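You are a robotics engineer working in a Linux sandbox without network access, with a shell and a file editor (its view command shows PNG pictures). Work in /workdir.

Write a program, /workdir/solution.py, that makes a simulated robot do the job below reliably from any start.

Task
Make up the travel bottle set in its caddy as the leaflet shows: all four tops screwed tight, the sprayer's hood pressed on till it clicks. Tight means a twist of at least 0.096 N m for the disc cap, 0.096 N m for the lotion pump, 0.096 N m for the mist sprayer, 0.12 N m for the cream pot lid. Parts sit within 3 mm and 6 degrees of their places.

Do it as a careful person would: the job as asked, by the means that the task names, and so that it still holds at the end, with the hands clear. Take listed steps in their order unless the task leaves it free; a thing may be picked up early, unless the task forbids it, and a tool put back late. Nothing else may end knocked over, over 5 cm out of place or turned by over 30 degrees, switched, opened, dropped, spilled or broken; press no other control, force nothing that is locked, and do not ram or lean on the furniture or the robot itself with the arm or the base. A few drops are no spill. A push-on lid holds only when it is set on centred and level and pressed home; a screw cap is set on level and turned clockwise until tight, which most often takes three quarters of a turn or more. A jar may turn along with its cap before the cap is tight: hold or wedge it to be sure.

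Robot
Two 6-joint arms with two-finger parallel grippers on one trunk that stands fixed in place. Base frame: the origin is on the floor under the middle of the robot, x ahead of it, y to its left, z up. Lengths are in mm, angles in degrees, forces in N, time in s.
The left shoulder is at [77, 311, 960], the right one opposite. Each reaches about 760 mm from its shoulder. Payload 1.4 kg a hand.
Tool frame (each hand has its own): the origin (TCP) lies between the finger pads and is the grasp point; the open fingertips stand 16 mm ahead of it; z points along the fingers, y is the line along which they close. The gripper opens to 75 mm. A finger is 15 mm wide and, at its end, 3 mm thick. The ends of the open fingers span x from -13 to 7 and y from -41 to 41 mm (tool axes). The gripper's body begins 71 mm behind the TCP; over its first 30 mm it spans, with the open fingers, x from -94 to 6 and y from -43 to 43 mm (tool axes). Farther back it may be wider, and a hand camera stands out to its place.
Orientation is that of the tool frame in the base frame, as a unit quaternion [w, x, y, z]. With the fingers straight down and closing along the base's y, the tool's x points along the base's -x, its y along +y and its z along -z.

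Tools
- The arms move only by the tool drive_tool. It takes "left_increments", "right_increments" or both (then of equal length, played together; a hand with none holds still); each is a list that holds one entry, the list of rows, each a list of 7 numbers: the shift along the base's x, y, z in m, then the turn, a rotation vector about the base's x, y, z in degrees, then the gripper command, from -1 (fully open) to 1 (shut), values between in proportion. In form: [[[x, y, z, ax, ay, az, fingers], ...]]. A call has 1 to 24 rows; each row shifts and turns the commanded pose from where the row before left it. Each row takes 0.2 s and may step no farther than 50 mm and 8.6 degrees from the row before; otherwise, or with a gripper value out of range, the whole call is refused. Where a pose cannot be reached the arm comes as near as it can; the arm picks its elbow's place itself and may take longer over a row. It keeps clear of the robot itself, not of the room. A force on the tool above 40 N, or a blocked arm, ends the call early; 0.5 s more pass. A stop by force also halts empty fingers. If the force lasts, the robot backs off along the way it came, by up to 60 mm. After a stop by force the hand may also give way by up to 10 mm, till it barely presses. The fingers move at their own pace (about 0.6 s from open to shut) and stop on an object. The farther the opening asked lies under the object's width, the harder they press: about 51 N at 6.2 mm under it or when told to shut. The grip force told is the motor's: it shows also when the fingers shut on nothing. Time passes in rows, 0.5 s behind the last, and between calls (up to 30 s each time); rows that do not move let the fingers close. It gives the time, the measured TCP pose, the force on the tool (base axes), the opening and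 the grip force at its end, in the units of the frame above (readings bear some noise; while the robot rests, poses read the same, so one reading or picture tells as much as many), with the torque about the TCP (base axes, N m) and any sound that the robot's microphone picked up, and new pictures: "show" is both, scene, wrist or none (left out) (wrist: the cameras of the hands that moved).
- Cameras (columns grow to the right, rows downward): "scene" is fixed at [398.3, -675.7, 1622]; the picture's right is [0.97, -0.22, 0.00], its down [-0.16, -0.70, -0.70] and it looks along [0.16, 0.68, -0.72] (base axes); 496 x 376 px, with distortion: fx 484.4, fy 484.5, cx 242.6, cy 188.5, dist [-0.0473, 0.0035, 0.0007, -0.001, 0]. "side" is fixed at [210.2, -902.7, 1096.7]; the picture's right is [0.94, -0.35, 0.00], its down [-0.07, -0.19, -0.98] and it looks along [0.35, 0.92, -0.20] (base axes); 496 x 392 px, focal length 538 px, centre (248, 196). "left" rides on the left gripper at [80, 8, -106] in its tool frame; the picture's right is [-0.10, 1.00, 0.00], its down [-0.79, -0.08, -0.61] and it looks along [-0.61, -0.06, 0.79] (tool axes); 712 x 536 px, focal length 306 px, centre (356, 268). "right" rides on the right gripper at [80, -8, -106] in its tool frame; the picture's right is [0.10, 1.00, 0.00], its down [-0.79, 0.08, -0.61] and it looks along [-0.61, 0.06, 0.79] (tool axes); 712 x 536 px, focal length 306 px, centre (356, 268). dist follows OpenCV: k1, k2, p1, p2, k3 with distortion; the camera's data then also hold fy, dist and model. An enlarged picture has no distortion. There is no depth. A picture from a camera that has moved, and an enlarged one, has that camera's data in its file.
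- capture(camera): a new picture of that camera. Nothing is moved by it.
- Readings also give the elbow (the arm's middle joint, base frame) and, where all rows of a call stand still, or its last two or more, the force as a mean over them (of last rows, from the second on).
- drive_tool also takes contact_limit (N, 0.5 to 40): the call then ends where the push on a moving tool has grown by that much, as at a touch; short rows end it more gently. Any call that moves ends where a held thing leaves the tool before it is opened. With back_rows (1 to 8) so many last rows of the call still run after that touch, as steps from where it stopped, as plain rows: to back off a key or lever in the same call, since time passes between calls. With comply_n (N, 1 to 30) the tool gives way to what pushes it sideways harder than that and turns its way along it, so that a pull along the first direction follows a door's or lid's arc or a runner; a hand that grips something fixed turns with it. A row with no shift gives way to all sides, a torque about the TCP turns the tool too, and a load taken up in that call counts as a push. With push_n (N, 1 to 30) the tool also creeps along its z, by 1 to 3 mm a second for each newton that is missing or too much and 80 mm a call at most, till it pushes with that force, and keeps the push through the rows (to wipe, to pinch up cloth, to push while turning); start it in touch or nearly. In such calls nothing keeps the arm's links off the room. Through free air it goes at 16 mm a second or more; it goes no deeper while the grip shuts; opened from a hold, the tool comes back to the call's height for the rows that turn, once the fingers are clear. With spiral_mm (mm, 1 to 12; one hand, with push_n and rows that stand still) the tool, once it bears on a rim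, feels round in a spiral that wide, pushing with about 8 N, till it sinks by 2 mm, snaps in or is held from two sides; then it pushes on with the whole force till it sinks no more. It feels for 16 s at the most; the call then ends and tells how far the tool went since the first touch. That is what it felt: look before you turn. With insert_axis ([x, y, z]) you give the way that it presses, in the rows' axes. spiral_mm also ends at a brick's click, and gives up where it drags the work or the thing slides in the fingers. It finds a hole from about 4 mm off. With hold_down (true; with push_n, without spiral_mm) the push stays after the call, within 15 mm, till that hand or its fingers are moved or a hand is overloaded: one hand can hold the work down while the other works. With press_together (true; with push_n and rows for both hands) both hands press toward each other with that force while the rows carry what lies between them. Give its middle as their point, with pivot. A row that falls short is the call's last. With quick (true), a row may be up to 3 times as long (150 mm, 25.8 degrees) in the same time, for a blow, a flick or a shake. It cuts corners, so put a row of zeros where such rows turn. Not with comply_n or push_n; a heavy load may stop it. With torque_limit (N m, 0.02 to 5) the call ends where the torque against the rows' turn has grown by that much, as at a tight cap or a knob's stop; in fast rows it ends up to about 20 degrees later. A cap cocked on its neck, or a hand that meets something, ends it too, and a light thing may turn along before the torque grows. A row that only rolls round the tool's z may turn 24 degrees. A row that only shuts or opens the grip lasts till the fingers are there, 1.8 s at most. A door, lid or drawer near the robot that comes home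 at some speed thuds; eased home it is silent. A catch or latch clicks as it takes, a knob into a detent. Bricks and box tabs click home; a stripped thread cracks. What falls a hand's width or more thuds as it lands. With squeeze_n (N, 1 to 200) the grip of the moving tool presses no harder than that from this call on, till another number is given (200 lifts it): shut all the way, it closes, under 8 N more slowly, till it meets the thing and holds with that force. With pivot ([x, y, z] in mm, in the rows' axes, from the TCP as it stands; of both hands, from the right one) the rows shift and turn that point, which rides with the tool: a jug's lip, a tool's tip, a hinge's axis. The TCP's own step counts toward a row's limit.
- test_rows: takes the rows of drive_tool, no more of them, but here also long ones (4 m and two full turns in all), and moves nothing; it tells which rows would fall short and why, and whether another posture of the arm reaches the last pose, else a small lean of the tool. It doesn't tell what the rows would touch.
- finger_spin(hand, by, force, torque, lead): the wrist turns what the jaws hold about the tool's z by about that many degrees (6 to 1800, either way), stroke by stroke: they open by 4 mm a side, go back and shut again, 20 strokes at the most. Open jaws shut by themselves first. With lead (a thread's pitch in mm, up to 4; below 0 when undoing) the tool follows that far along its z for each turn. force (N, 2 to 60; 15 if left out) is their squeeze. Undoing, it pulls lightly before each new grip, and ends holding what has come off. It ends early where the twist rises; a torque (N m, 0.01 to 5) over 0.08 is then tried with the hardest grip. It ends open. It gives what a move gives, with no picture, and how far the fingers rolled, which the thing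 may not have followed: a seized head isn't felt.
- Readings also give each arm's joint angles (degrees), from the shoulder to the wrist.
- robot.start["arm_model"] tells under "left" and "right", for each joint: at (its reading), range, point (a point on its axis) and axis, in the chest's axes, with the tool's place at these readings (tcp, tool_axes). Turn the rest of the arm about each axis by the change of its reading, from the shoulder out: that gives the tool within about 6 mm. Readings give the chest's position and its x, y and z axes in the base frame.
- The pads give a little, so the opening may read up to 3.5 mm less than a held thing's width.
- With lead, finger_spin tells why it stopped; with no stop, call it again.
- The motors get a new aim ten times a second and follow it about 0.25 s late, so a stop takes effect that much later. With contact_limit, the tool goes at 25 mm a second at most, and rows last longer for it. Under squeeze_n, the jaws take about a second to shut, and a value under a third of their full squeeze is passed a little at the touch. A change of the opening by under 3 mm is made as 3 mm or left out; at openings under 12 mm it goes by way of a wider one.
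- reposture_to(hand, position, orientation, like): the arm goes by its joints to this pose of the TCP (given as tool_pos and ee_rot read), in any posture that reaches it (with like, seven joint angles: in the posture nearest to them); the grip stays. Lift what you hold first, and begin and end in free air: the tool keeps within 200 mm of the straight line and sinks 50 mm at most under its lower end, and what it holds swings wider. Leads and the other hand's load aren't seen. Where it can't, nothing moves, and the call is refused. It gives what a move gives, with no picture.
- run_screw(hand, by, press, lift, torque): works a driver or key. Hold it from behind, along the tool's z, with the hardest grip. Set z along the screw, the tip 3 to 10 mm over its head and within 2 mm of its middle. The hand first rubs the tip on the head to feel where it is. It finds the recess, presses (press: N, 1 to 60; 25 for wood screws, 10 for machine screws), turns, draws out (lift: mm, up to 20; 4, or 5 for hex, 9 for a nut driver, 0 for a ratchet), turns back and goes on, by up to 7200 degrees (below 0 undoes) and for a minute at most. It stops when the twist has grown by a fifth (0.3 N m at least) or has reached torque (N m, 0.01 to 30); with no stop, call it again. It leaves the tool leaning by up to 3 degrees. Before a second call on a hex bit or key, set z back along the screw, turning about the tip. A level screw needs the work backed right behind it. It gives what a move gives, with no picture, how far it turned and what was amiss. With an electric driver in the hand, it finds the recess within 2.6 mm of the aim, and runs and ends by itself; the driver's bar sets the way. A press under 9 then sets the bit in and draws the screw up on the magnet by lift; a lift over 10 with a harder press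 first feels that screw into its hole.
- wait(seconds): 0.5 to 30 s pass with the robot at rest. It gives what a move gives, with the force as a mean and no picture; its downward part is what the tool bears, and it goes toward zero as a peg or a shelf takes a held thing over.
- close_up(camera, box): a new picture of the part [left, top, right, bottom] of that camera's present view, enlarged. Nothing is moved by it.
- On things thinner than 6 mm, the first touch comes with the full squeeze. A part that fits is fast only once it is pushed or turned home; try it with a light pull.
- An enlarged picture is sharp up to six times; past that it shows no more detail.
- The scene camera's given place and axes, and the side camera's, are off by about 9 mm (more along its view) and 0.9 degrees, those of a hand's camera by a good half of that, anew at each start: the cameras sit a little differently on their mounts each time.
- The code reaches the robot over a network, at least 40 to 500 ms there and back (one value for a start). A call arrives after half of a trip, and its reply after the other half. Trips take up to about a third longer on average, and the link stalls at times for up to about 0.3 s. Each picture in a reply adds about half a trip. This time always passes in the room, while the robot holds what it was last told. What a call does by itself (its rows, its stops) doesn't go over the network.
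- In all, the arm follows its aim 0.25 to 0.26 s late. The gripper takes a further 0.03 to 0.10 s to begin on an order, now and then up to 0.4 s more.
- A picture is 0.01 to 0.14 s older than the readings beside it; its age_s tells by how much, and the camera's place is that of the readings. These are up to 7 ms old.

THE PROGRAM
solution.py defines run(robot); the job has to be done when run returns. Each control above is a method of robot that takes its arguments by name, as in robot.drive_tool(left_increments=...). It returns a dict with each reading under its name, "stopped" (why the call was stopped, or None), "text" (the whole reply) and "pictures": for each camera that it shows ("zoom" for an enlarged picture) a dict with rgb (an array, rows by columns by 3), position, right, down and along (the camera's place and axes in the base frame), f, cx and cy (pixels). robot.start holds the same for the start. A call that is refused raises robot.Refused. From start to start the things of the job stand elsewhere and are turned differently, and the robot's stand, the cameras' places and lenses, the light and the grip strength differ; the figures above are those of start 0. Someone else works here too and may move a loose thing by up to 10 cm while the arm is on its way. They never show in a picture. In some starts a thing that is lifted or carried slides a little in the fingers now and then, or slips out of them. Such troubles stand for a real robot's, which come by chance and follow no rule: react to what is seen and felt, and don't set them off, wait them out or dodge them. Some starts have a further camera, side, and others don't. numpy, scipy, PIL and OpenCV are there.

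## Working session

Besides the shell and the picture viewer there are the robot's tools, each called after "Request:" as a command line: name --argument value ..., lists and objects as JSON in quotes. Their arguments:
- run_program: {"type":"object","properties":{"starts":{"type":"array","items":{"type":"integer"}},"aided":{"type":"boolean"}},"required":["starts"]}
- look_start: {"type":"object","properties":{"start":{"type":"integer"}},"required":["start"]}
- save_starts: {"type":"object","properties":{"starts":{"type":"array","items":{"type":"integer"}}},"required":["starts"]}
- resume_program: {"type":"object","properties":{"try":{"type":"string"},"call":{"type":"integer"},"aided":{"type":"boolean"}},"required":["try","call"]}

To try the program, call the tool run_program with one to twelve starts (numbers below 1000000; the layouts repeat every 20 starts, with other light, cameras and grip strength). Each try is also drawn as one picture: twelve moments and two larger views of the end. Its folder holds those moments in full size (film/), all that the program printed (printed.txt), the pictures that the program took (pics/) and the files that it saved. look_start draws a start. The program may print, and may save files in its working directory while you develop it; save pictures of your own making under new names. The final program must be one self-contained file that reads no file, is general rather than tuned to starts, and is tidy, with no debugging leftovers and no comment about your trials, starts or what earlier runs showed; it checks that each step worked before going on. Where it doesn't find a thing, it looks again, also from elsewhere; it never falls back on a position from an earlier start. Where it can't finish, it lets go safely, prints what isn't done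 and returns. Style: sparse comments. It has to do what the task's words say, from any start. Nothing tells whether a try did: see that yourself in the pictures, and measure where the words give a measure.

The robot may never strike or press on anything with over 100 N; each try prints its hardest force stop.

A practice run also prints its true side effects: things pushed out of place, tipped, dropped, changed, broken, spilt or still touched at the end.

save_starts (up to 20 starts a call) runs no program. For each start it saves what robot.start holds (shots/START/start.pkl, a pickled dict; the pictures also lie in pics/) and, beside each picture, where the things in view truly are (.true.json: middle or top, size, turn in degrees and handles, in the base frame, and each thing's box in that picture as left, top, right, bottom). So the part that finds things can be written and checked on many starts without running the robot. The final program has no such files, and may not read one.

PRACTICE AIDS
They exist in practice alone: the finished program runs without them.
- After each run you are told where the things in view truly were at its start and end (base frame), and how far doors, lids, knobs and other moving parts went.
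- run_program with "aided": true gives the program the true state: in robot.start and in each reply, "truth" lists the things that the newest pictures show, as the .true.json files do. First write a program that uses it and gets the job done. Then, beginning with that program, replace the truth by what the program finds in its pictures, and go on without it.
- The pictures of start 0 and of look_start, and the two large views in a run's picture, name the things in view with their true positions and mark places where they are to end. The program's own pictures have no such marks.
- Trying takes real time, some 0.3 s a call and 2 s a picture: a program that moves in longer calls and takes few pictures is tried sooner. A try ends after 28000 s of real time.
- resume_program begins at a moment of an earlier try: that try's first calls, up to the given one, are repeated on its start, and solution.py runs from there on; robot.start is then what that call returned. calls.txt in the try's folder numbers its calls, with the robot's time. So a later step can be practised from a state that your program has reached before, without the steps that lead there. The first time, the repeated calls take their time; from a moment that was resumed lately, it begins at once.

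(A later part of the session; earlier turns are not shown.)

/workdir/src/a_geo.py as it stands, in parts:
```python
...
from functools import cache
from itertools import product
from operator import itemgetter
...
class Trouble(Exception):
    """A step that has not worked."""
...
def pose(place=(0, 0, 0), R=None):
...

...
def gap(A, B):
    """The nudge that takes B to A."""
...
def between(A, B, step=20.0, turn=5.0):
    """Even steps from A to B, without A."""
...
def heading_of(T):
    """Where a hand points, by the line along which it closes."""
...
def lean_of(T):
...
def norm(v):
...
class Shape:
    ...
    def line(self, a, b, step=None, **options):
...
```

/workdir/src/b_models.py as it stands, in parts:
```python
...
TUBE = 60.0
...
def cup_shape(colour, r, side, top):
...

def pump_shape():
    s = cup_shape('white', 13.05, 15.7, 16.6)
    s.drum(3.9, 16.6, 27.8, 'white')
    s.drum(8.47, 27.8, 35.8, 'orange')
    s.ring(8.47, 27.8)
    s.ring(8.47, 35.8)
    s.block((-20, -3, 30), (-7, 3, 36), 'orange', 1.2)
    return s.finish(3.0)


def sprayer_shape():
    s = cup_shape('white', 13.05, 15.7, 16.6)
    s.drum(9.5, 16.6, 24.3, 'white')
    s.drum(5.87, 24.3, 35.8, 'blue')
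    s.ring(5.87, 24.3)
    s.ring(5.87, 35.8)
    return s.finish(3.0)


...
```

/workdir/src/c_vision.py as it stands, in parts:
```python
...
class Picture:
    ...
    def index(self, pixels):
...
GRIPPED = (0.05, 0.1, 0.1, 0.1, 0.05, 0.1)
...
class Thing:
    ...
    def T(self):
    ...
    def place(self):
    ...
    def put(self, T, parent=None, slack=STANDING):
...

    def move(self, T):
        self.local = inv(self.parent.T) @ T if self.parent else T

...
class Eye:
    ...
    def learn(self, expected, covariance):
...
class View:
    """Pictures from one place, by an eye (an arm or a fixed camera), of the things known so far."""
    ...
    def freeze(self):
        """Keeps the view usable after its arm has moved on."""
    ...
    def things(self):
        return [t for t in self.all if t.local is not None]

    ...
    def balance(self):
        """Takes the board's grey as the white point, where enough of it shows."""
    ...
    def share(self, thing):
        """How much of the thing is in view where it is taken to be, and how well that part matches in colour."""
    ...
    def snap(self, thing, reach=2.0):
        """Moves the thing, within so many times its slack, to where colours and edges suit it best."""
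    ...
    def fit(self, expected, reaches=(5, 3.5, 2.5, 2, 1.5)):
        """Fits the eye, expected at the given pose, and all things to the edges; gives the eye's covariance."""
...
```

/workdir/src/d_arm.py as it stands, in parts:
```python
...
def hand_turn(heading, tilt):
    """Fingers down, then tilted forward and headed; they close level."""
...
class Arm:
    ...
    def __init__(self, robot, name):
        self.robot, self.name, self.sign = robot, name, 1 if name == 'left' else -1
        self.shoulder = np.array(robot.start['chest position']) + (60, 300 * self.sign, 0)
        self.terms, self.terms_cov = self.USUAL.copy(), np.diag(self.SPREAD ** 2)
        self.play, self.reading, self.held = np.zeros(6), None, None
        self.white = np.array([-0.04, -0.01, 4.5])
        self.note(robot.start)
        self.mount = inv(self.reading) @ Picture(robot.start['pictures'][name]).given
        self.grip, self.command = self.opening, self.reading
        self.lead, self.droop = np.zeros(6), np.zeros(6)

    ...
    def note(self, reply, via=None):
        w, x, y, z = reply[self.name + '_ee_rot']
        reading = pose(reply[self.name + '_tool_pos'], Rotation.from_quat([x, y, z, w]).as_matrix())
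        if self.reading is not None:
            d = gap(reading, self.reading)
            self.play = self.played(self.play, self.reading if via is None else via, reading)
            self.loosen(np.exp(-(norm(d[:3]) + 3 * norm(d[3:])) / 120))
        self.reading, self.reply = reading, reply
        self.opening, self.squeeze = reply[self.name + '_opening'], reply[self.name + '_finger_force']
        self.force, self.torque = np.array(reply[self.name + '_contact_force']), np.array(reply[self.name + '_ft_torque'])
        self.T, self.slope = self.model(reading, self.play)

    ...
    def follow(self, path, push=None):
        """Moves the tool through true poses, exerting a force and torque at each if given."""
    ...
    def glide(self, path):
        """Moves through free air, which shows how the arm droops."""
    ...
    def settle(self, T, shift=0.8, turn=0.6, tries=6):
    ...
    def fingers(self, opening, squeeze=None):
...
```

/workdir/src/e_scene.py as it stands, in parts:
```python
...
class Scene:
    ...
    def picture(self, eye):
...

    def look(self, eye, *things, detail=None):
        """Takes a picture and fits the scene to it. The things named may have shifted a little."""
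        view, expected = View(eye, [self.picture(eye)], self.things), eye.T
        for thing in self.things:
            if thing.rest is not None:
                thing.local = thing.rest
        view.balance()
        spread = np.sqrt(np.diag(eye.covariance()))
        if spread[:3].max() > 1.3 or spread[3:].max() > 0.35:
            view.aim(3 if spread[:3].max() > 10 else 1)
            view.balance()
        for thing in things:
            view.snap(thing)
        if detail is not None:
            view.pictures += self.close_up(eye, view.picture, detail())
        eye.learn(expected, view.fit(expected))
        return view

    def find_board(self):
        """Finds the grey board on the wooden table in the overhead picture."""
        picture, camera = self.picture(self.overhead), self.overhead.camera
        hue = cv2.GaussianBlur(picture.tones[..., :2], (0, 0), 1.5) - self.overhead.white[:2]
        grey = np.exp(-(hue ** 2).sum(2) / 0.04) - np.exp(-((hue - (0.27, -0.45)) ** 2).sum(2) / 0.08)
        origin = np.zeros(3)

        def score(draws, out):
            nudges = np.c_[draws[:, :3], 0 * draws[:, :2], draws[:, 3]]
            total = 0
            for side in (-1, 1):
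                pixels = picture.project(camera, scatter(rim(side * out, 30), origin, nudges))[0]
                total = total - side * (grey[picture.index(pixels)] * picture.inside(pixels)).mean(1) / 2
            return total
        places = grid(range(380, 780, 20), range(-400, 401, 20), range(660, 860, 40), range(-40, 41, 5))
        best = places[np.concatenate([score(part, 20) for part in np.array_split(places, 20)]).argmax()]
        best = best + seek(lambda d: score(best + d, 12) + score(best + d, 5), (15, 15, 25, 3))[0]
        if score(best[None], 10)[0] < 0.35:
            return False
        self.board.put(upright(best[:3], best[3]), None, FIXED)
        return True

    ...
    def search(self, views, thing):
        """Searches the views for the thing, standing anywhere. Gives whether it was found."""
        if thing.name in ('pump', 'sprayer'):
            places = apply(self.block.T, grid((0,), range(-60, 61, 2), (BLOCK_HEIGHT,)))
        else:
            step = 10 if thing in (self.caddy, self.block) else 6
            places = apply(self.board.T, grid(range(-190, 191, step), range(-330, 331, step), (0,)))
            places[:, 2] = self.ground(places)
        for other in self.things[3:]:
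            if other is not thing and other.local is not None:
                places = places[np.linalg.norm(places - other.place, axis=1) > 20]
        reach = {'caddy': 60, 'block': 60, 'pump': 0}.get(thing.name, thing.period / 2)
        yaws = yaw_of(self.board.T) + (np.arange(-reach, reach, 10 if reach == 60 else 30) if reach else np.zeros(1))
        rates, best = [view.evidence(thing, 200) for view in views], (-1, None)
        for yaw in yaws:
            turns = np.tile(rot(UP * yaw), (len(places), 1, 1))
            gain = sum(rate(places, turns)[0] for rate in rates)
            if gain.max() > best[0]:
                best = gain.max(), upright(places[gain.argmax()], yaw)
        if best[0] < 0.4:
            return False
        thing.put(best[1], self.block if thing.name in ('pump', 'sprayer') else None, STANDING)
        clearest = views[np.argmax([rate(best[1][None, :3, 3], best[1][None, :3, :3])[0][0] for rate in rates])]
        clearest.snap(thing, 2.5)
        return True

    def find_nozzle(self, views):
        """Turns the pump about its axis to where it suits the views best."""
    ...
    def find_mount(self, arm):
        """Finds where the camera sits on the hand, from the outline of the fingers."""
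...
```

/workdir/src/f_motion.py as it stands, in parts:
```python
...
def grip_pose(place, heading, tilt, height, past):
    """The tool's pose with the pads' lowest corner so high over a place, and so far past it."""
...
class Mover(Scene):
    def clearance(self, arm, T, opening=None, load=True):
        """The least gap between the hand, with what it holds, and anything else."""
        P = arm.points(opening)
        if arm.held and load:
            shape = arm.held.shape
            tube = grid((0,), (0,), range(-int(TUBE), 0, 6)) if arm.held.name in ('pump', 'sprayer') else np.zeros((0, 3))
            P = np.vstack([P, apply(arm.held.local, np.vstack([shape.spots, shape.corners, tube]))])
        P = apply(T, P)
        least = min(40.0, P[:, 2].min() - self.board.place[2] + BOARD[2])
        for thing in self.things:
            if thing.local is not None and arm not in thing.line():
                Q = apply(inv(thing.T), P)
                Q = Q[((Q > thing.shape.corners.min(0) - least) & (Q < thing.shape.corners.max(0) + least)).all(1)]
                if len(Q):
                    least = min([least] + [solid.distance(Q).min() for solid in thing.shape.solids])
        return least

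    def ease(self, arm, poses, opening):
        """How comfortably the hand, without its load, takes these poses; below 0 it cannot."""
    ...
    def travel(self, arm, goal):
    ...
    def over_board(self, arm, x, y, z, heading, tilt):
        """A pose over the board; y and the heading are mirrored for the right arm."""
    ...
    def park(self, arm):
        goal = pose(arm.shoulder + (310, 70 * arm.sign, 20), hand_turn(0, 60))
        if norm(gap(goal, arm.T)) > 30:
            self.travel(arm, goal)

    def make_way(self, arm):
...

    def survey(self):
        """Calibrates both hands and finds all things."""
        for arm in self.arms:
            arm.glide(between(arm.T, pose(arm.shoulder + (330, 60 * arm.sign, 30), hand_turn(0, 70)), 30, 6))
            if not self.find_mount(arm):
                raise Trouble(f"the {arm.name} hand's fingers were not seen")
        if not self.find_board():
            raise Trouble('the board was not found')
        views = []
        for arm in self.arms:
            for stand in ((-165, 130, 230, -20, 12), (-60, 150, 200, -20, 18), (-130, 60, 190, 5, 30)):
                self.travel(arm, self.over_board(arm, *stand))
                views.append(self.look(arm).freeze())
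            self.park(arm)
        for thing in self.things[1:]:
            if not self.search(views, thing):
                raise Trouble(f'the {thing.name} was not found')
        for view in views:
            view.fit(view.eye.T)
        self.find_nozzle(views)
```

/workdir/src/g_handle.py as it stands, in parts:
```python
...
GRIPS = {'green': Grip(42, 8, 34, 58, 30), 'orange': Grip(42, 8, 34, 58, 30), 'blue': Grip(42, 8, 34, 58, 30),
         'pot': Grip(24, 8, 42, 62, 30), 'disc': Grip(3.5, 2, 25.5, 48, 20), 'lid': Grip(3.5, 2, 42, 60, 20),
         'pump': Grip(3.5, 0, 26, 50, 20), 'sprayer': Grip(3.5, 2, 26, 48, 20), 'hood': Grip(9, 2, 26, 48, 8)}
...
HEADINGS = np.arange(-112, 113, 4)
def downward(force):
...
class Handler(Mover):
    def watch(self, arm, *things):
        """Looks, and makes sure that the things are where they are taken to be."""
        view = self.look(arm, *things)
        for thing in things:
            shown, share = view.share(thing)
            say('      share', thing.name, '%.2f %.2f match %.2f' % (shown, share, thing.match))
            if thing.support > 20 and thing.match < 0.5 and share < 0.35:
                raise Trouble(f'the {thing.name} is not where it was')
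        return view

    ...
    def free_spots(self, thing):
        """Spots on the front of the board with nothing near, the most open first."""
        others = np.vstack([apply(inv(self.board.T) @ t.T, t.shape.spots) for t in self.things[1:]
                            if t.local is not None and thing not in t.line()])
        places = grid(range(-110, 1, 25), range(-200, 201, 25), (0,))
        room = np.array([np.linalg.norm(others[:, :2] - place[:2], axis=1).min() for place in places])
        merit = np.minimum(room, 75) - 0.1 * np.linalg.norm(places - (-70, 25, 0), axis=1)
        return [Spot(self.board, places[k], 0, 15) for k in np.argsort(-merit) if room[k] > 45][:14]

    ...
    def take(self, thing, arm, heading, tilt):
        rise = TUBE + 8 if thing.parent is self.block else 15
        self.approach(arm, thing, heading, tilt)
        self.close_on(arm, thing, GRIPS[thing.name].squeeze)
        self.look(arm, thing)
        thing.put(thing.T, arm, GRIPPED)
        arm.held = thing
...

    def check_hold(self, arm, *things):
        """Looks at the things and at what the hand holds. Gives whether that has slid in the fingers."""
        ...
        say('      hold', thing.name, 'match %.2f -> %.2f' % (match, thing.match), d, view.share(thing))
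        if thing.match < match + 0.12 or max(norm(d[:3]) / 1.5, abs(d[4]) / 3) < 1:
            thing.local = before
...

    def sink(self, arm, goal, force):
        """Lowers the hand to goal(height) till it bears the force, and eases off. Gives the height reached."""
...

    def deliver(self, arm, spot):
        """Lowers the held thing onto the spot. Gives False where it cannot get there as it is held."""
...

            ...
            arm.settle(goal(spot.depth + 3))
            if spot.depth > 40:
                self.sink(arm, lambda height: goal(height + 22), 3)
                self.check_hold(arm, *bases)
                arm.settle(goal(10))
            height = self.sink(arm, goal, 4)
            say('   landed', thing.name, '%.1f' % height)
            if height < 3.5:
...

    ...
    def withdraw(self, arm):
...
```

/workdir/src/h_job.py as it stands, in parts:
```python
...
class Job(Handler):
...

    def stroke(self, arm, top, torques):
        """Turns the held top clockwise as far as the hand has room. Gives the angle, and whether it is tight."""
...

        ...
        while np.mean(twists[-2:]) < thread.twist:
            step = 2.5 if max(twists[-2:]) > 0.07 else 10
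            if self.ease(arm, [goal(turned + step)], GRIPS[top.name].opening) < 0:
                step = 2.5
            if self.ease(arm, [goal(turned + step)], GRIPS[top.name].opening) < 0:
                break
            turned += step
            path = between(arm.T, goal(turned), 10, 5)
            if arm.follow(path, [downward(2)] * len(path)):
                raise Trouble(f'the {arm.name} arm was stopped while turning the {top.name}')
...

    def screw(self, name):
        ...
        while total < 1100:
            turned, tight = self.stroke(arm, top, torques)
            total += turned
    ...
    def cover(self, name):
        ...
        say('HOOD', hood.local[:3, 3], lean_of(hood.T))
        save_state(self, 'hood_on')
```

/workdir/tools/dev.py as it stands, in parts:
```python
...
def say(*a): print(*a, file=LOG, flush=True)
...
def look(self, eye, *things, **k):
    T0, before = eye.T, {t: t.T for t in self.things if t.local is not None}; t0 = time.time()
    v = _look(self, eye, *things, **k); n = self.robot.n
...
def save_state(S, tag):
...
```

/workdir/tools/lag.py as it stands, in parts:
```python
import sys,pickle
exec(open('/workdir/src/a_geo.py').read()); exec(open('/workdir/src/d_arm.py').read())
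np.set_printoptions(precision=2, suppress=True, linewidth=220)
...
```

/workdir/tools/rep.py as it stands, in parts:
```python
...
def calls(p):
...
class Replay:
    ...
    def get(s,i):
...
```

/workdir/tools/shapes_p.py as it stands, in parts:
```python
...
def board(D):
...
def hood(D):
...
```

View /tmp/m.png

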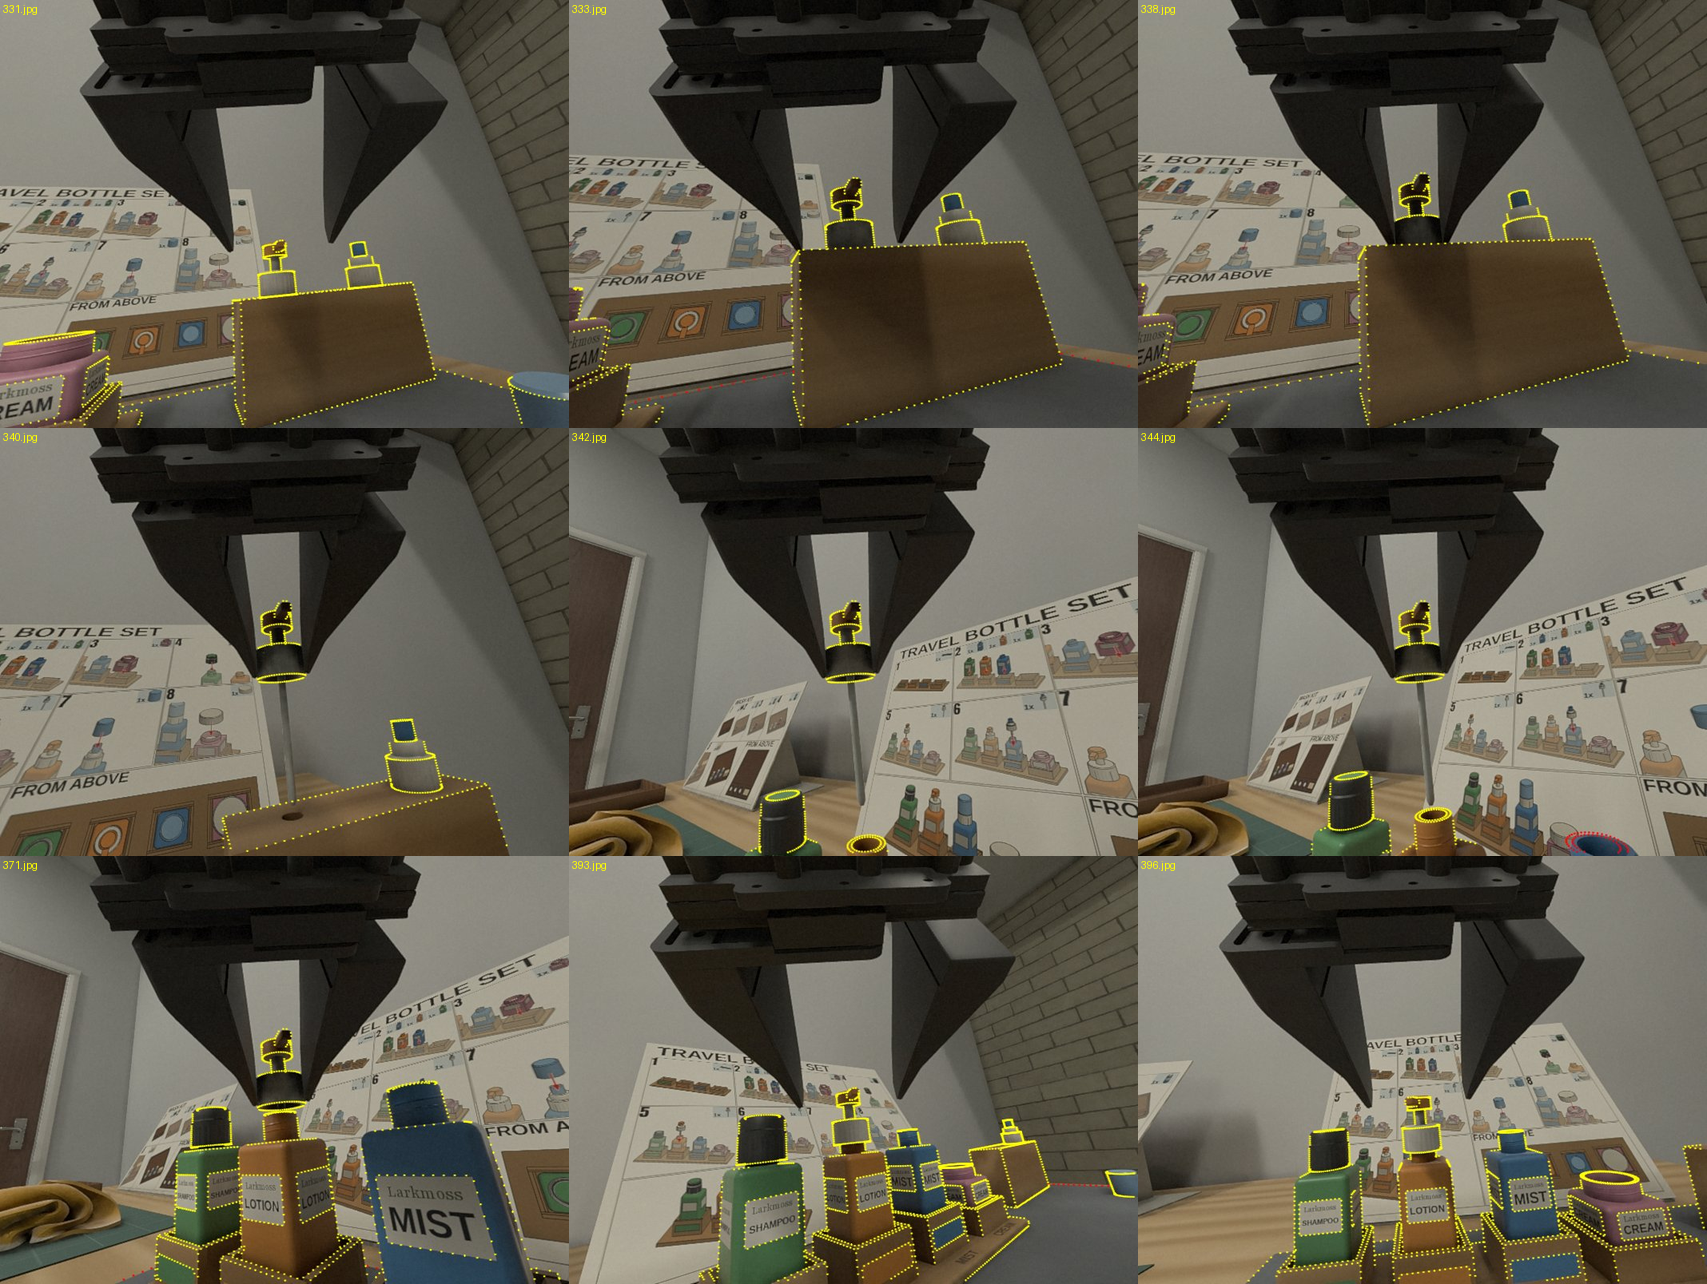

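```bash
cd /workdir
python - <<'E'
p='src/b_models.py'; s=open(p).read()
s=s.replace('''def pump_shape():
    s = cup_shape('white', 13.05, 15.7, 16.6)
''','''def collar_shape():
    s = cup_shape('white', 13.05, 15.7, 16.6)
    for side in (1.6, -1.6):
        s.line((0, 0, -TUBE + 2), (0, 0, -1), radius=side)
    return s


def pump_shape():
    s = collar_shape()
''')
s=s.replace('''def sprayer_shape():
    s = cup_shape('white', 13.05, 15.7, 16.6)
''','''def sprayer_shape():
    s = collar_shape()
''')
open(p,'w').write(s)

p='src/e_scene.py'; s=open(p).read()
i=s.index('    def look(self'); j=s.index('    def find_board')
s=s[:i]+'''    def look(self, eye, *things):
        """Takes a picture and fits the scene to it. The things named may have shifted a little."""
        view, expected = View(eye, [self.picture(eye)], self.things), eye.T
        for thing in self.things:
            if thing.rest is not None:
                thing.local = thing.rest
        view.balance()
        spread = np.sqrt(np.diag(eye.covariance()))
        if spread[:3].max() > 1.3 or spread[3:].max() > 0.35:
            view.aim(3 if spread[:3].max() > 10 else 1)
            view.balance()
        covariance = view.fit(expected)
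        for thing in things:
            if thing.support > 40 and thing.match < 0.75:
                before = eye.T, [(t.local, t.match, t.support) for t in self.things]
                least = thing.match + 0.1
                view.snap(thing)
                other = view.fit(expected)
                if thing.match > max(least, 0.68):
                    covariance = other
                else:
                    eye.T = before[0]
                    for t, state in zip(self.things, before[1]):
                        t.local, t.match, t.support = state
        eye.learn(expected, covariance)
        return view

'''+s[j:]
open(p,'w').write(s)

p='src/f_motion.py'; s=open(p).read()
i=s.index('    def survey(self')
s=s[:i]+'''    def overview(self):
        """Views of the whole board, by both hands."""
        views = []
        for arm in sorted(self.arms, key=lambda arm: abs(arm.T[1, 3])):
            self.make_way(arm)
            for stand in ((-165, 130, 230, -20, 12), (-60, 150, 200, -20, 18), (-130, 60, 190, 5, 30)):
                self.travel(arm, self.over_board(arm, *stand))
                views.append(self.look(arm).freeze())
        return views

    def calibrate(self):
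        for arm in self.arms:
            arm.glide(between(arm.T, pose(arm.shoulder + (330, 60 * arm.sign, 30), hand_turn(0, 70)), 30, 6))
            if not self.find_mount(arm):
                raise Trouble(f"the {arm.name} hand's fingers were not seen")
        if not self.find_board():
            raise Trouble('the board was not found')

    def survey(self):
        """Finds all things that are not where they were last seen."""
        views = self.overview()
        for thing in self.things[1:]:
            if thing.local is not None:
                shown, gain = np.sum([(shown, shown * share) for shown, share in (view.share(thing) for view in views)], 0)
                say('      review', thing.name, '%.2f %.2f' % (shown, gain / max(shown, 0.01)))
                if thing.parent is None and thing is not self.block or gain < 0.05 * shown:
                    thing.lose()
        for thing in self.things[1:]:
            if thing.local is None and not self.search(views, thing):
                raise Trouble(f'the {thing.name} was not found')
        for view in views:
            view.fit(view.eye.T)
        self.find_nozzle(views)
'''
s=s.replace("if norm(gap(goal, arm.T)) > 30:","if norm(gap(goal, arm.T)) > 40:")
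open(p,'w').write(s)

p='src/c_vision.py'; s=open(p).read()
s=s.replace('''    def move(self, T):''','''    def lose(self):
        self.local, self.parent, self.rest = None, None, None

    @property
    def known(self):
        return all(t.local is not None for t in self.line() if isinstance(t, Thing))

    def move(self, T):''')
s=s.replace("return [t for t in self.all if t.local is not None]","return [t for t in self.all if t.known]")
open(p,'w').write(s)
for p in ('src/e_scene.py','src/f_motion.py','src/g_handle.py'):
    s=open(p).read()
    s=s.replace("other.local is not None","other.known").replace("if thing.local is not None and arm not","if thing.known and arm not").replace("if t.local is not None and thing not","if t.known and thing not")
    s=s.replace("            if thing.local is not None:\n                shown","            if thing.known:\n                shown")
    open(p,'w').write(s)
p='tools/dev.py'; s=open(p).read(); s=s.replace("if t.local is not None}","if t.known}"); open(p,'w').write(s)

p='src/g_handle.py'; s=open(p).read()
s=s.replace("if thing.support > 20 and thing.match < 0.5 and share < 0.35:","if thing.support > 70 and thing.match < (0.5 if share > 0.35 else 0.62):")
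i=s.index('    def sink(self'); j=s.index('    def deliver(')
s=s[:i]+'''    def sink(self, arm, goal, force, lowest=-9):
        """Lowers the hand through goal(height) till it bears the force, and eases off. Gives the height reached."""
        def height():
            return arm.T[2, 3] - goal(0)[2, 3]
        aim, push = height(), 0
        while push < force and height() > lowest:
            before = height()
            if push or before - aim > 4:
                aim, push = before, max(push + 1.5, 3)
            else:
                aim -= 4
            if arm.follow([goal(aim)], [downward(push)]):
                raise Trouble(f'the {arm.name} arm was stopped on its way down')
            say('      sink %.1f aim %.1f' % (height(), aim), gap(arm.T, goal(height())), push)
            if push and before - height() > 2.5:
                aim, push = height(), 0
        arm.follow([arm.T])
        return height()

'''+s[j:]
s=s.replace('''            if spot.depth > 40:
                self.sink(arm, lambda height: goal(height + 22), 3)
                self.check_hold(arm, *bases)
                arm.settle(goal(10))
            height = self.sink(arm, goal, 4)
''','''            height = 0
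            if spot.depth > 40:
                height = self.sink(arm, goal, 1, spot.depth - 10)
            if 0 < height < spot.depth - 10:
                arm.glide(between(arm.T, goal(14), 6))
                self.check_hold(arm, *bases)
                arm.settle(goal(9))
            if height < spot.depth - 5:
                height = self.sink(arm, goal, 4)
''').replace("if height < spot.depth - 5:","if spot.depth <= 40 or height < spot.depth - 10:")
s=s.replace("max(norm(d[:3]) / 1.5, abs(d[4]) / 3) < 1","max(norm(d[:3]) / 3.5, abs(d[4]) / 3) < 1")
s=s.replace('''        self.look(arm, thing)
        thing.put(thing.T, arm, GRIPPED)''','''        self.look(arm)
        thing.put(thing.T, arm, GRIPPED)''')
open(p,'w').write(s)

p='src/d_arm.py'; s=open(p).read()
s=s.replace("        self.reading, self.reply = reading, reply\n","        self.reading, self.reply = reading, reply\n        self.clicked |= 'click' in reply.get('text', '')\n")
s=s.replace("self.play, self.reading, self.held = np.zeros(6), None, None","self.play, self.reading, self.held, self.clicked = np.zeros(6), None, None, False")
open(p,'w').write(s)

p='src/h_job.py'; s=open(p).read()
s=s.replace("def stroke(self, arm, top, torques):","def stroke(self, arm, top, torques, free):")
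s=s.replace('''            step = 2.5 if max(twists[-2:]) > 0.07 else 10
            if self.ease(arm, [goal(turned + step)], GRIPS[top.name].opening) < 0:
                step = 2.5
            if self.ease(arm, [goal(turned + step)], GRIPS[top.name].opening) < 0:
                break
            turned += step
            path = between(arm.T, goal(turned), 10, 5)
''','''            step = 2.5 if max(twists[-2:]) > 0.07 else 20 if turned + 20 < free else 10
            angles = list(takewhile(lambda angle: self.ease(arm, [goal(angle)], GRIPS[top.name].opening) >= 0,
                                    turned + np.arange(2.5, step + 1, 2.5)))
            if not angles:
                break
            turned, path = angles[-1], [goal(angle) for angle in angles[::-2][::-1]]
''')
s=s.replace("self.stroke(arm, top, torques)","self.stroke(arm, top, torques, 660 * (name != 'lid') - total)")
s=s.replace('''        save_state(self, 'hood_on')
''','''        save_state(self, 'hood_on')
        self.press(hood)

    def press(self, hood):
        """Presses on the middle of the hood with the shut fingertips till it clicks."""
        def goal(height, heading, tilt):
            return grip_pose(hood.place, heading, tilt, 25.5 + height, 0)
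        ease, arm, *stance = max(((self.ease(arm, [goal(height, heading, tilt) for height in (3, 20)], 0) - tilt / 3
                                   - abs(heading_of(goal(0, heading, tilt)) - np.degrees(np.arctan2(*(hood.place - arm.shoulder)[1::-1]))) / 10, arm, heading, tilt)
                                  for arm, heading, tilt in product(self.arms, HEADINGS[::2], (44, 47, 50, 56, 62))
                                  if self.ease(arm, [goal(3, heading, tilt)], 0) > 1), key=first)
        say('PRESS', arm.name, stance)
        self.make_way(arm)
        arm.fingers(0, 20)
        self.travel(arm, goal(14, *stance))
        self.watch(arm, self.caddy, hood)
        arm.settle(goal(4, *stance))
        arm.clicked = False
        self.sink(arm, lambda height: goal(height, *stance), 3)
        touch = goal(arm.T[2, 3] - goal(0, *stance)[2, 3], *stance)
        for force in range(4, 29, 2):
            stopped = arm.follow([touch], [downward(force)])
            say('   press', force, gap(arm.T, touch), arm.force, stopped, arm.reply['text'][arm.reply['text'].find('chest axes'):][60:])
            if arm.clicked or stopped or norm(gap(arm.T, touch)[:2]) > 6:
                break
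        arm.follow([arm.T] * 3, [downward(force * k) for k in (0.6, 0.3, 0)])
        arm.glide(between(arm.T, goal(20, *stance), 8))
        self.withdraw(arm)
        self.watch(arm, self.caddy, hood)
        say('HOOD', arm.clicked, hood.local[:3, 3], lean_of(hood.T))

    def attempt(self, step, name):
        for _ in range(3):
            try:
                return step(name)
            except Trouble as trouble:
                say('TROUBLE', name, trouble)
                if any(arm.held and arm.opening > 15 for arm in self.arms) or self.named[name].rest is not None:
                    raise
                for arm in self.arms:
                    if arm.held:
                        say('DROPPED', arm.held.name)
                        arm.held.lose()
                        arm.held = None
                    if arm.T[2, 3] < self.board.place[2] + 150:
                        arm.fingers(max(arm.opening, GRIPS[name].opening))
                        self.withdraw(arm)
                self.survey()
        raise Trouble(f'the {name} is not in place')
''')
open(p,'w').write(s)
p='src/a_geo.py'; s=open(p).read(); s=s.replace("from itertools import product","from itertools import product, takewhile"); open(p,'w').write(s)
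E
cat > tools/x8.py <<'E'
@guarded
def run(robot):
    S=Job(robot); S.calibrate(); S.survey()
    for n in ('green','orange','blue','pot'): S.attempt(S.seat,n)
    save_state(S,'seated')
    for n in ('sprayer',): S.attempt(S.screw,n); save_state(S,n)
    S.attempt(S.cover,'hood'); save_state(S,'hood')
    S.attempt(S.screw,'lid')
    for a in S.arms: S.park(a)
E
cat > tools/sm.sh <<'E'
#!/bin/bash
# summary of a run: sm.sh NNN [extra regex]
for d in /workdir/runs/$1_start*; do echo "== $d $(tail -1 $d/calls.txt 2>/dev/null)"; grep -E "TROUBLE|DROPPED|TIGHT|HOOD|stopped|Trouble:|Error|SLID${2:+|$2}" $d/log.txt | sed 's/np.float64//g; s/np.int64//g' | cut -c1-${W:-190}; done
E
chmod +x tools/sm.sh; tools/build.sh tools/dev.py tools/x8.py; python -m pyflakes solution.py 2>/dev/null | head
```

```text
(no output)
```

Request:
run_program --starts '[0,1,3,5,6,7]' --aided true

```text
start 0: the program ran to its end; ended at 629 s after 420 calls; force stops 0; side effects: tb hood is still touched; picture: runs/016_start0/film.png
truly, at the start (base frame, mm): green refill bottle middle [500.0, 235.0, 792.0], turned -90.0 degrees; orange refill bottle middle [500.0, 160.0, 792.0], turned -90.0 degrees; blue refill bottle middle [500.0, 85.0, 792.0], turned -90.0 degrees; pink cream pot middle [500.0, 5.0, 773.0], turned -90.0 degrees; disc cap middle [490.0, -75.0, 760.0], turned -90.0 degrees; lotion pump middle [656.0, -110.0, 803.0], turned -90.0 degrees; mist sprayer middle [660.0, -185.0, 802.0], turned -90.0 degrees; sprayer hood middle [555.0, -185.0, 761.0], turned 180.0 degrees; cream pot lid middle [480.0, -160.0, 756.0], turned -90.0 degrees; hair towel middle [576.0, 576.0, 763.0], its own corners [[556.0, 567.0, 745.0], [682.0, 479.0, 748.0],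 [667.0, 660.0, 745.0], [465.0, 712.0, 745.0]], 33% lying open
truly, at the end (base frame, mm): green refill bottle middle [656.0, 206.0, 798.0], turned -91.0 degrees; orange refill bottle middle [653.0, 142.0, 798.0], turned -92.0 degrees; blue refill bottle middle [652.0, 80.0, 798.0], turned -92.0 degrees; pink cream pot middle [652.0, 13.0, 779.0], turned -90.0 degrees; disc cap middle [490.0, -75.0, 760.0], turned -90.0 degrees; lotion pump middle [657.0, -110.0, 803.0], turned -90.0 degrees; mist sprayer middle [652.0, 80.0, 820.0], turned 81.0 degrees; sprayer hood middle [654.0, 83.0, 894.0], turned -148.0 degrees; cream pot lid middle [480.0, -160.0, 756.0], turned -90.0 degrees; bottle caddy middle [653.0, 111.0, 765.0], turned -91.0 degrees; grey work board middle [575.0, 25.0, 777.0], turned -90.0 degrees; bottle leaflet middle [898.0, 35.0, 873.0], turned -76.0 degrees; hair towel middle [576.0, 576.0, 763.0], its own corners [[556.0, 567.0, 745.0], [682.0, 479.0, 748.0], [667.0, 660.0, 745.0], [465.0, 712.0, 745.0]], 33% lying open; small roller middle [698.0, -15.0, 489.0], turned 180.0 degrees; small roller middle [698.0, -73.0, 489.0], turned 180.0 degrees
~~~~~~~^^^^^^^^^^^^^
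  File "solution.py", line 1391, in check_hold
    view = self.watch(arm, *things).freeze()
           ~~~~~~~~~~^^^^^^^^^^^^^^
  File "solution.py", line 1286, in watch
    raise Trouble(f'the {thing.name} is not where it was')
<run_path>.Trouble: the caddy is not where it was

start 1: the program ran to its end; ended at 211 s after 124 calls; force stops 0; side effects: tb blue is still touched; picture: runs/016_start1/film.png
truly, at the start (base frame, mm): green refill bottle middle [500.0, 235.0, 792.0], turned -90.0 degrees; orange refill bottle middle [500.0, 160.0, 792.0], turned -90.0 degrees; blue refill bottle middle [500.0, 85.0, 792.0], turned -90.0 degrees; pink cream pot middle [500.0, 5.0, 773.0], turned -90.0 degrees; disc cap middle [490.0, -75.0, 760.0], turned -90.0 degrees; lotion pump middle [656.0, -110.0, 803.0], turned -90.0 degrees; mist sprayer middle [660.0, -185.0, 802.0], turned -90.0 degrees; sprayer hood middle [555.0, -185.0, 761.0], turned 180.0 degrees; cream pot lid middle [480.0, -160.0, 756.0], turned -90.0 degrees; grey work board middle [575.0, 25.0, 777.0], turned -90.0 degrees; bottle caddy middle [655.0, 110.0, 765.0], turned -90.0 degrees
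truly, at the end (base frame, mm): green refill bottle middle [655.0, 207.0, 798.0], turned -91.0 degrees; orange refill bottle middle [655.0, 143.0, 798.0], turned -90.0 degrees; blue refill bottle middle [654.0, 80.0, 829.0], turned -89.0 degrees; pink cream pot middle [500.0, 5.0, 773.0], turned -90.0 degrees; disc cap middle [490.0, -75.0, 760.0], turned -90.0 degrees; lotion pump middle [657.0, -110.0, 803.0], turned -90.0 degrees; mist sprayer middle [660.0, -185.0, 802.0], turned -90.0 degrees; sprayer hood middle [555.0, -185.0, 761.0], turned 180.0 degrees; cream pot lid middle [480.0, -160.0, 756.0], turned -90.0 degrees; bottle caddy middle [654.0, 111.0, 765.0], turned -91.0 degrees; grey work board middle [575.0, 25.0, 777.0], turned -90.0 degrees; bottle leaflet middle [895.0, 158.0, 873.0], turned -79.0 degrees; green work board middle [770.0, 55.0, 454.0], turned -90.0 degrees; roller lid middle [856.0, -80.0, 503.0], turned -90.0 degrees; pin cup middle [698.0, -167.0, 484.0], turned 180.0 degrees
~~~~~~~^^^^^^^^^^^^^
  File "solution.py", line 1391, in check_hold
    view = self.watch(arm, *things).freeze()
           ~~~~~~~~~~^^^^^^^^^^^^^^
  File "solution.py", line 1286, in watch
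    raise Trouble(f'the {thing.name} is not where it was')
<run_path>.Trouble: the caddy is not where it was

start 3: the program ran to its end; ended at 638 s after 443 calls; force stops 0; side effects: tb lid is still touched; picture: runs/016_start3/film.png
truly, at the start (base frame, mm): green refill bottle middle [500.0, 235.0, 792.0], turned -90.0 degrees; orange refill bottle middle [500.0, 160.0, 792.0], turned -90.0 degrees; blue refill bottle middle [500.0, 85.0, 792.0], turned -90.0 degrees; pink cream pot middle [500.0, 5.0, 773.0], turned -90.0 degrees; disc cap middle [490.0, -75.0, 760.0], turned -90.0 degrees; lotion pump middle [656.0, -110.0, 803.0], turned -90.0 degrees; mist sprayer middle [660.0, -185.0, 802.0], turned -90.0 degrees; sprayer hood middle [555.0, -185.0, 761.0], turned 180.0 degrees; cream pot lid middle [480.0, -160.0, 756.0], turned -90.0 degrees; hair towel middle [576.0, 576.0, 763.0], its own corners [[556.0, 567.0, 745.0], [682.0, 479.0, 748.0], [667.0, 660.0, 745.0], [465.0, 712.0, 745.0]], 33% lying open
truly, at the end (base frame, mm): green refill bottle middle [655.0, 206.0, 798.0], turned -90.0 degrees; orange refill bottle middle [655.0, 142.0, 798.0], turned -90.0 degrees; blue refill bottle middle [654.0, 79.0, 798.0], turned -90.0 degrees; pink cream pot middle [656.0, 13.0, 779.0], turned -90.0 degrees; disc cap middle [490.0, -75.0, 760.0], turned -90.0 degrees; lotion pump middle [657.0, -110.0, 803.0], turned -90.0 degrees; mist sprayer middle [654.0, 79.0, 819.0], turned -32.0 degrees; sprayer hood middle [654.0, 78.0, 862.0], turned -168.0 degrees; cream pot lid middle [655.0, -9.0, 823.0], turned -40.0 degrees; grey work board middle [575.0, 25.0, 777.0], turned -90.0 degrees; bottle caddy middle [655.0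, 111.0, 765.0], turned -90.0 degrees; bottle leaflet middle [915.0, 67.0, 873.0], turned -90.0 degrees; small roller middle [698.0, -15.0, 489.0], turned 180.0 degrees; hair towel middle [576.0, 576.0, 763.0], its own corners [[556.0, 567.0, 745.0], [682.0, 479.0, 748.0], [667.0, 660.0, 745.0], [465.0, 712.0, 745.0]], 33% lying open; small roller middle [698.0, -73.0, 489.0], turned 180.0 degrees; roller lid middle [856.0, -80.0, 503.0], turned -90.0 degrees
~~~~~~~^^^^^^^^^^^^^
  File "solution.py", line 1391, in check_hold
    view = self.watch(arm, *things).freeze()
           ~~~~~~~~~~^^^^^^^^^^^^^^
  File "solution.py", line 1286, in watch
    raise Trouble(f'the {thing.name} is not where it was')
<run_path>.Trouble: the caddy is not where it was

start 5: the program ran to its end; ended at 607 s after 376 calls; force stops 0; side effects: tb hood is still touched; picture: runs/016_start5/film.png
truly, at the start (base frame, mm): green refill bottle middle [500.0, 235.0, 792.0], turned -90.0 degrees; orange refill bottle middle [500.0, 160.0, 792.0], turned -90.0 degrees; blue refill bottle middle [500.0, 85.0, 792.0], turned -90.0 degrees; pink cream pot middle [500.0, 5.0, 773.0], turned -90.0 degrees; disc cap middle [490.0, -75.0, 760.0], turned -90.0 degrees; lotion pump middle [656.0, -110.0, 803.0], turned -90.0 degrees; mist sprayer middle [660.0, -185.0, 802.0], turned -90.0 degrees; sprayer hood middle [555.0, -185.0, 761.0], turned 180.0 degrees; cream pot lid middle [480.0, -160.0, 756.0], turned -90.0 degrees; grey work board middle [575.0, 25.0, 777.0], turned -90.0 degrees; bottle caddy middle [655.0, 110.0, 765.0], turned -90.0 degrees
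truly, at the end (base frame, mm): green refill bottle middle [655.0, 208.0, 798.0], turned -91.0 degrees; orange refill bottle middle [653.0, 143.0, 798.0], turned -92.0 degrees; blue refill bottle middle [651.0, 80.0, 798.0], turned -95.0 degrees; pink cream pot middle [649.0, 14.0, 779.0], turned -92.0 degrees; disc cap middle [490.0, -75.0, 760.0], turned -90.0 degrees; lotion pump middle [657.0, -110.0, 803.0], turned -90.0 degrees; mist sprayer middle [651.0, 80.0, 819.0], turned -47.0 degrees; sprayer hood middle [653.0, 79.0, 895.0], turned -158.0 degrees; cream pot lid middle [480.0, -160.0, 756.0], turned -90.0 degrees; bottle caddy middle [652.0, 112.0, 765.0], turned -92.0 degrees; grey work board middle [575.0, 25.0, 777.0], turned -90.0 degrees; bottle leaflet middle [874.0, -43.0, 873.0], turned -81.0 degrees
~~~~~^^^^^^^^^^^^^
  File "solution.py", line 1391, in check_hold
    view = self.watch(arm, *things).freeze()
           ~~~~~~~~~~^^^^^^^^^^^^^^
  File "solution.py", line 1286, in watch
    raise Trouble(f'the {thing.name} is not where it was')
<run_path>.Trouble: the sprayer is not where it was

start 6: the program ran to its end; ended at 45 s after 24 calls; force stops 0; side effects: none; picture: runs/016_start6/film.png
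truly, at the start (base frame, mm): green refill bottle middle [500.0, 235.0, 792.0], turned -90.0 degrees; orange refill bottle middle [500.0, 160.0, 792.0], turned -90.0 degrees; blue refill bottle middle [500.0, 85.0, 792.0], turned -90.0 degrees; pink cream pot middle [500.0, 5.0, 773.0], turned -90.0 degrees; disc cap middle [490.0, -75.0, 760.0], turned -90.0 degrees; lotion pump middle [656.0, -110.0, 803.0], turned -90.0 degrees; mist sprayer middle [660.0, -185.0, 802.0], turned -90.0 degrees; sprayer hood middle [555.0, -185.0, 761.0], turned 180.0 degrees; cream pot lid middle [480.0, -160.0, 756.0], turned -90.0 degrees; bottle caddy middle [655.0, 110.0, 765.0], turned -90.0 degrees; grey work board middle [575.0, 25.0, 777.0], turned -90.0 degrees
truly, at the end (base frame, mm): green refill bottle middle [500.0, 235.0, 792.0], turned -90.0 degrees; orange refill bottle middle [500.0, 160.0, 792.0], turned -90.0 degrees; blue refill bottle middle [500.0, 85.0, 792.0], turned -90.0 degrees; pink cream pot middle [500.0, 5.0, 773.0], turned -90.0 degrees; disc cap middle [490.0, -75.0, 760.0], turned -90.0 degrees; lotion pump middle [656.0, -110.0, 803.0], turned -90.0 degrees; mist sprayer middle [660.0, -185.0, 802.0], turned -90.0 degrees; sprayer hood middle [555.0, -185.0, 761.0], turned 180.0 degrees; cream pot lid middle [480.0, -160.0, 756.0], turned -90.0 degrees; grey work board middle [575.0, 25.0, 777.0], turned -90.0 degrees; bottle caddy middle [655.0, 110.0, 765.0], turned -90.0 degrees; hair towel middle [576.0, 576.0, 763.0], its own corners [[556.0, 567.0, 745.0], [682.0, 479.0, 748.0], [667.0, 660.0, 745.0], [465.0, 712.0, 745.0]], 33% lying open
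y(robot))
         ~^^^^^^^^^^^^
  File "solution.py", line 1714, in run
    S=Job(robot); S.calibrate(); S.survey()
                                 ~~~~~~~~^^
  File "solution.py", line 1239, in survey
    raise Trouble(f'the {thing.name} was not found')
<run_path>.Trouble: the disc was not found

start 7: the program ran to its end; ended at 760 s after 483 calls; force stops 0; side effects: tb lid is still touched; picture: runs/016_start7/film.png
truly, at the start (base frame, mm): green refill bottle middle [500.0, 235.0, 792.0], turned -90.0 degrees; orange refill bottle middle [500.0, 160.0, 792.0], turned -90.0 degrees; blue refill bottle middle [500.0, 85.0, 792.0], turned -90.0 degrees; pink cream pot middle [500.0, 5.0, 773.0], turned -90.0 degrees; disc cap middle [490.0, -75.0, 760.0], turned -90.0 degrees; lotion pump middle [656.0, -110.0, 803.0], turned -90.0 degrees; mist sprayer middle [660.0, -185.0, 802.0], turned -90.0 degrees; sprayer hood middle [555.0, -185.0, 761.0], turned 180.0 degrees; cream pot lid middle [480.0, -160.0, 756.0], turned -90.0 degrees; grey work board middle [575.0, 25.0, 777.0], turned -90.0 degrees; bottle caddy middle [655.0, 110.0, 765.0], turned -90.0 degrees
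truly, at the end (base frame, mm): green refill bottle middle [656.0, 206.0, 798.0], turned -90.0 degrees; orange refill bottle middle [655.0, 142.0, 798.0], turned -91.0 degrees; blue refill bottle middle [654.0, 79.0, 798.0], turned -90.0 degrees; pink cream pot middle [654.0, 13.0, 779.0], turned -91.0 degrees; disc cap middle [490.0, -75.0, 760.0], turned -90.0 degrees; lotion pump middle [656.0, -110.0, 803.0], turned -90.0 degrees; mist sprayer middle [654.0, 79.0, 819.0], turned -48.0 degrees; sprayer hood middle [653.0, 79.0, 862.0], turned -168.0 degrees; cream pot lid middle [648.0, -6.0, 823.0], turned -78.0 degrees; grey work board middle [575.0, 25.0, 777.0], turned -90.0 degrees; bottle caddy middle [654.0, 111.0, 765.0], turned -91.0 degrees; bottle leaflet middle [892.0, 73.0, 873.0], turned -79.0 degrees; pin cup middle [698.0, -167.0, 484.0], turned 180.0 degrees; roller lid middle [856.0, -80.0, 503.0], turned -90.0 degrees; green work board middle [770.0, 55.0, 454.0], turned -90.0 degrees; lamp lens middle [758.0, -170.0, 468.0], turned 180.0 degrees
~~~~~~~^^^^^^^^^^^^^
  File "solution.py", line 1391, in check_hold
    view = self.watch(arm, *things).freeze()
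           ~~~~~~~~~~^^^^^^^^^^^^^^
  File "solution.py", line 1286, in watch
    raise Trouble(f'the {thing.name} is not where it was')
<run_path>.Trouble: the caddy is not where it was
```

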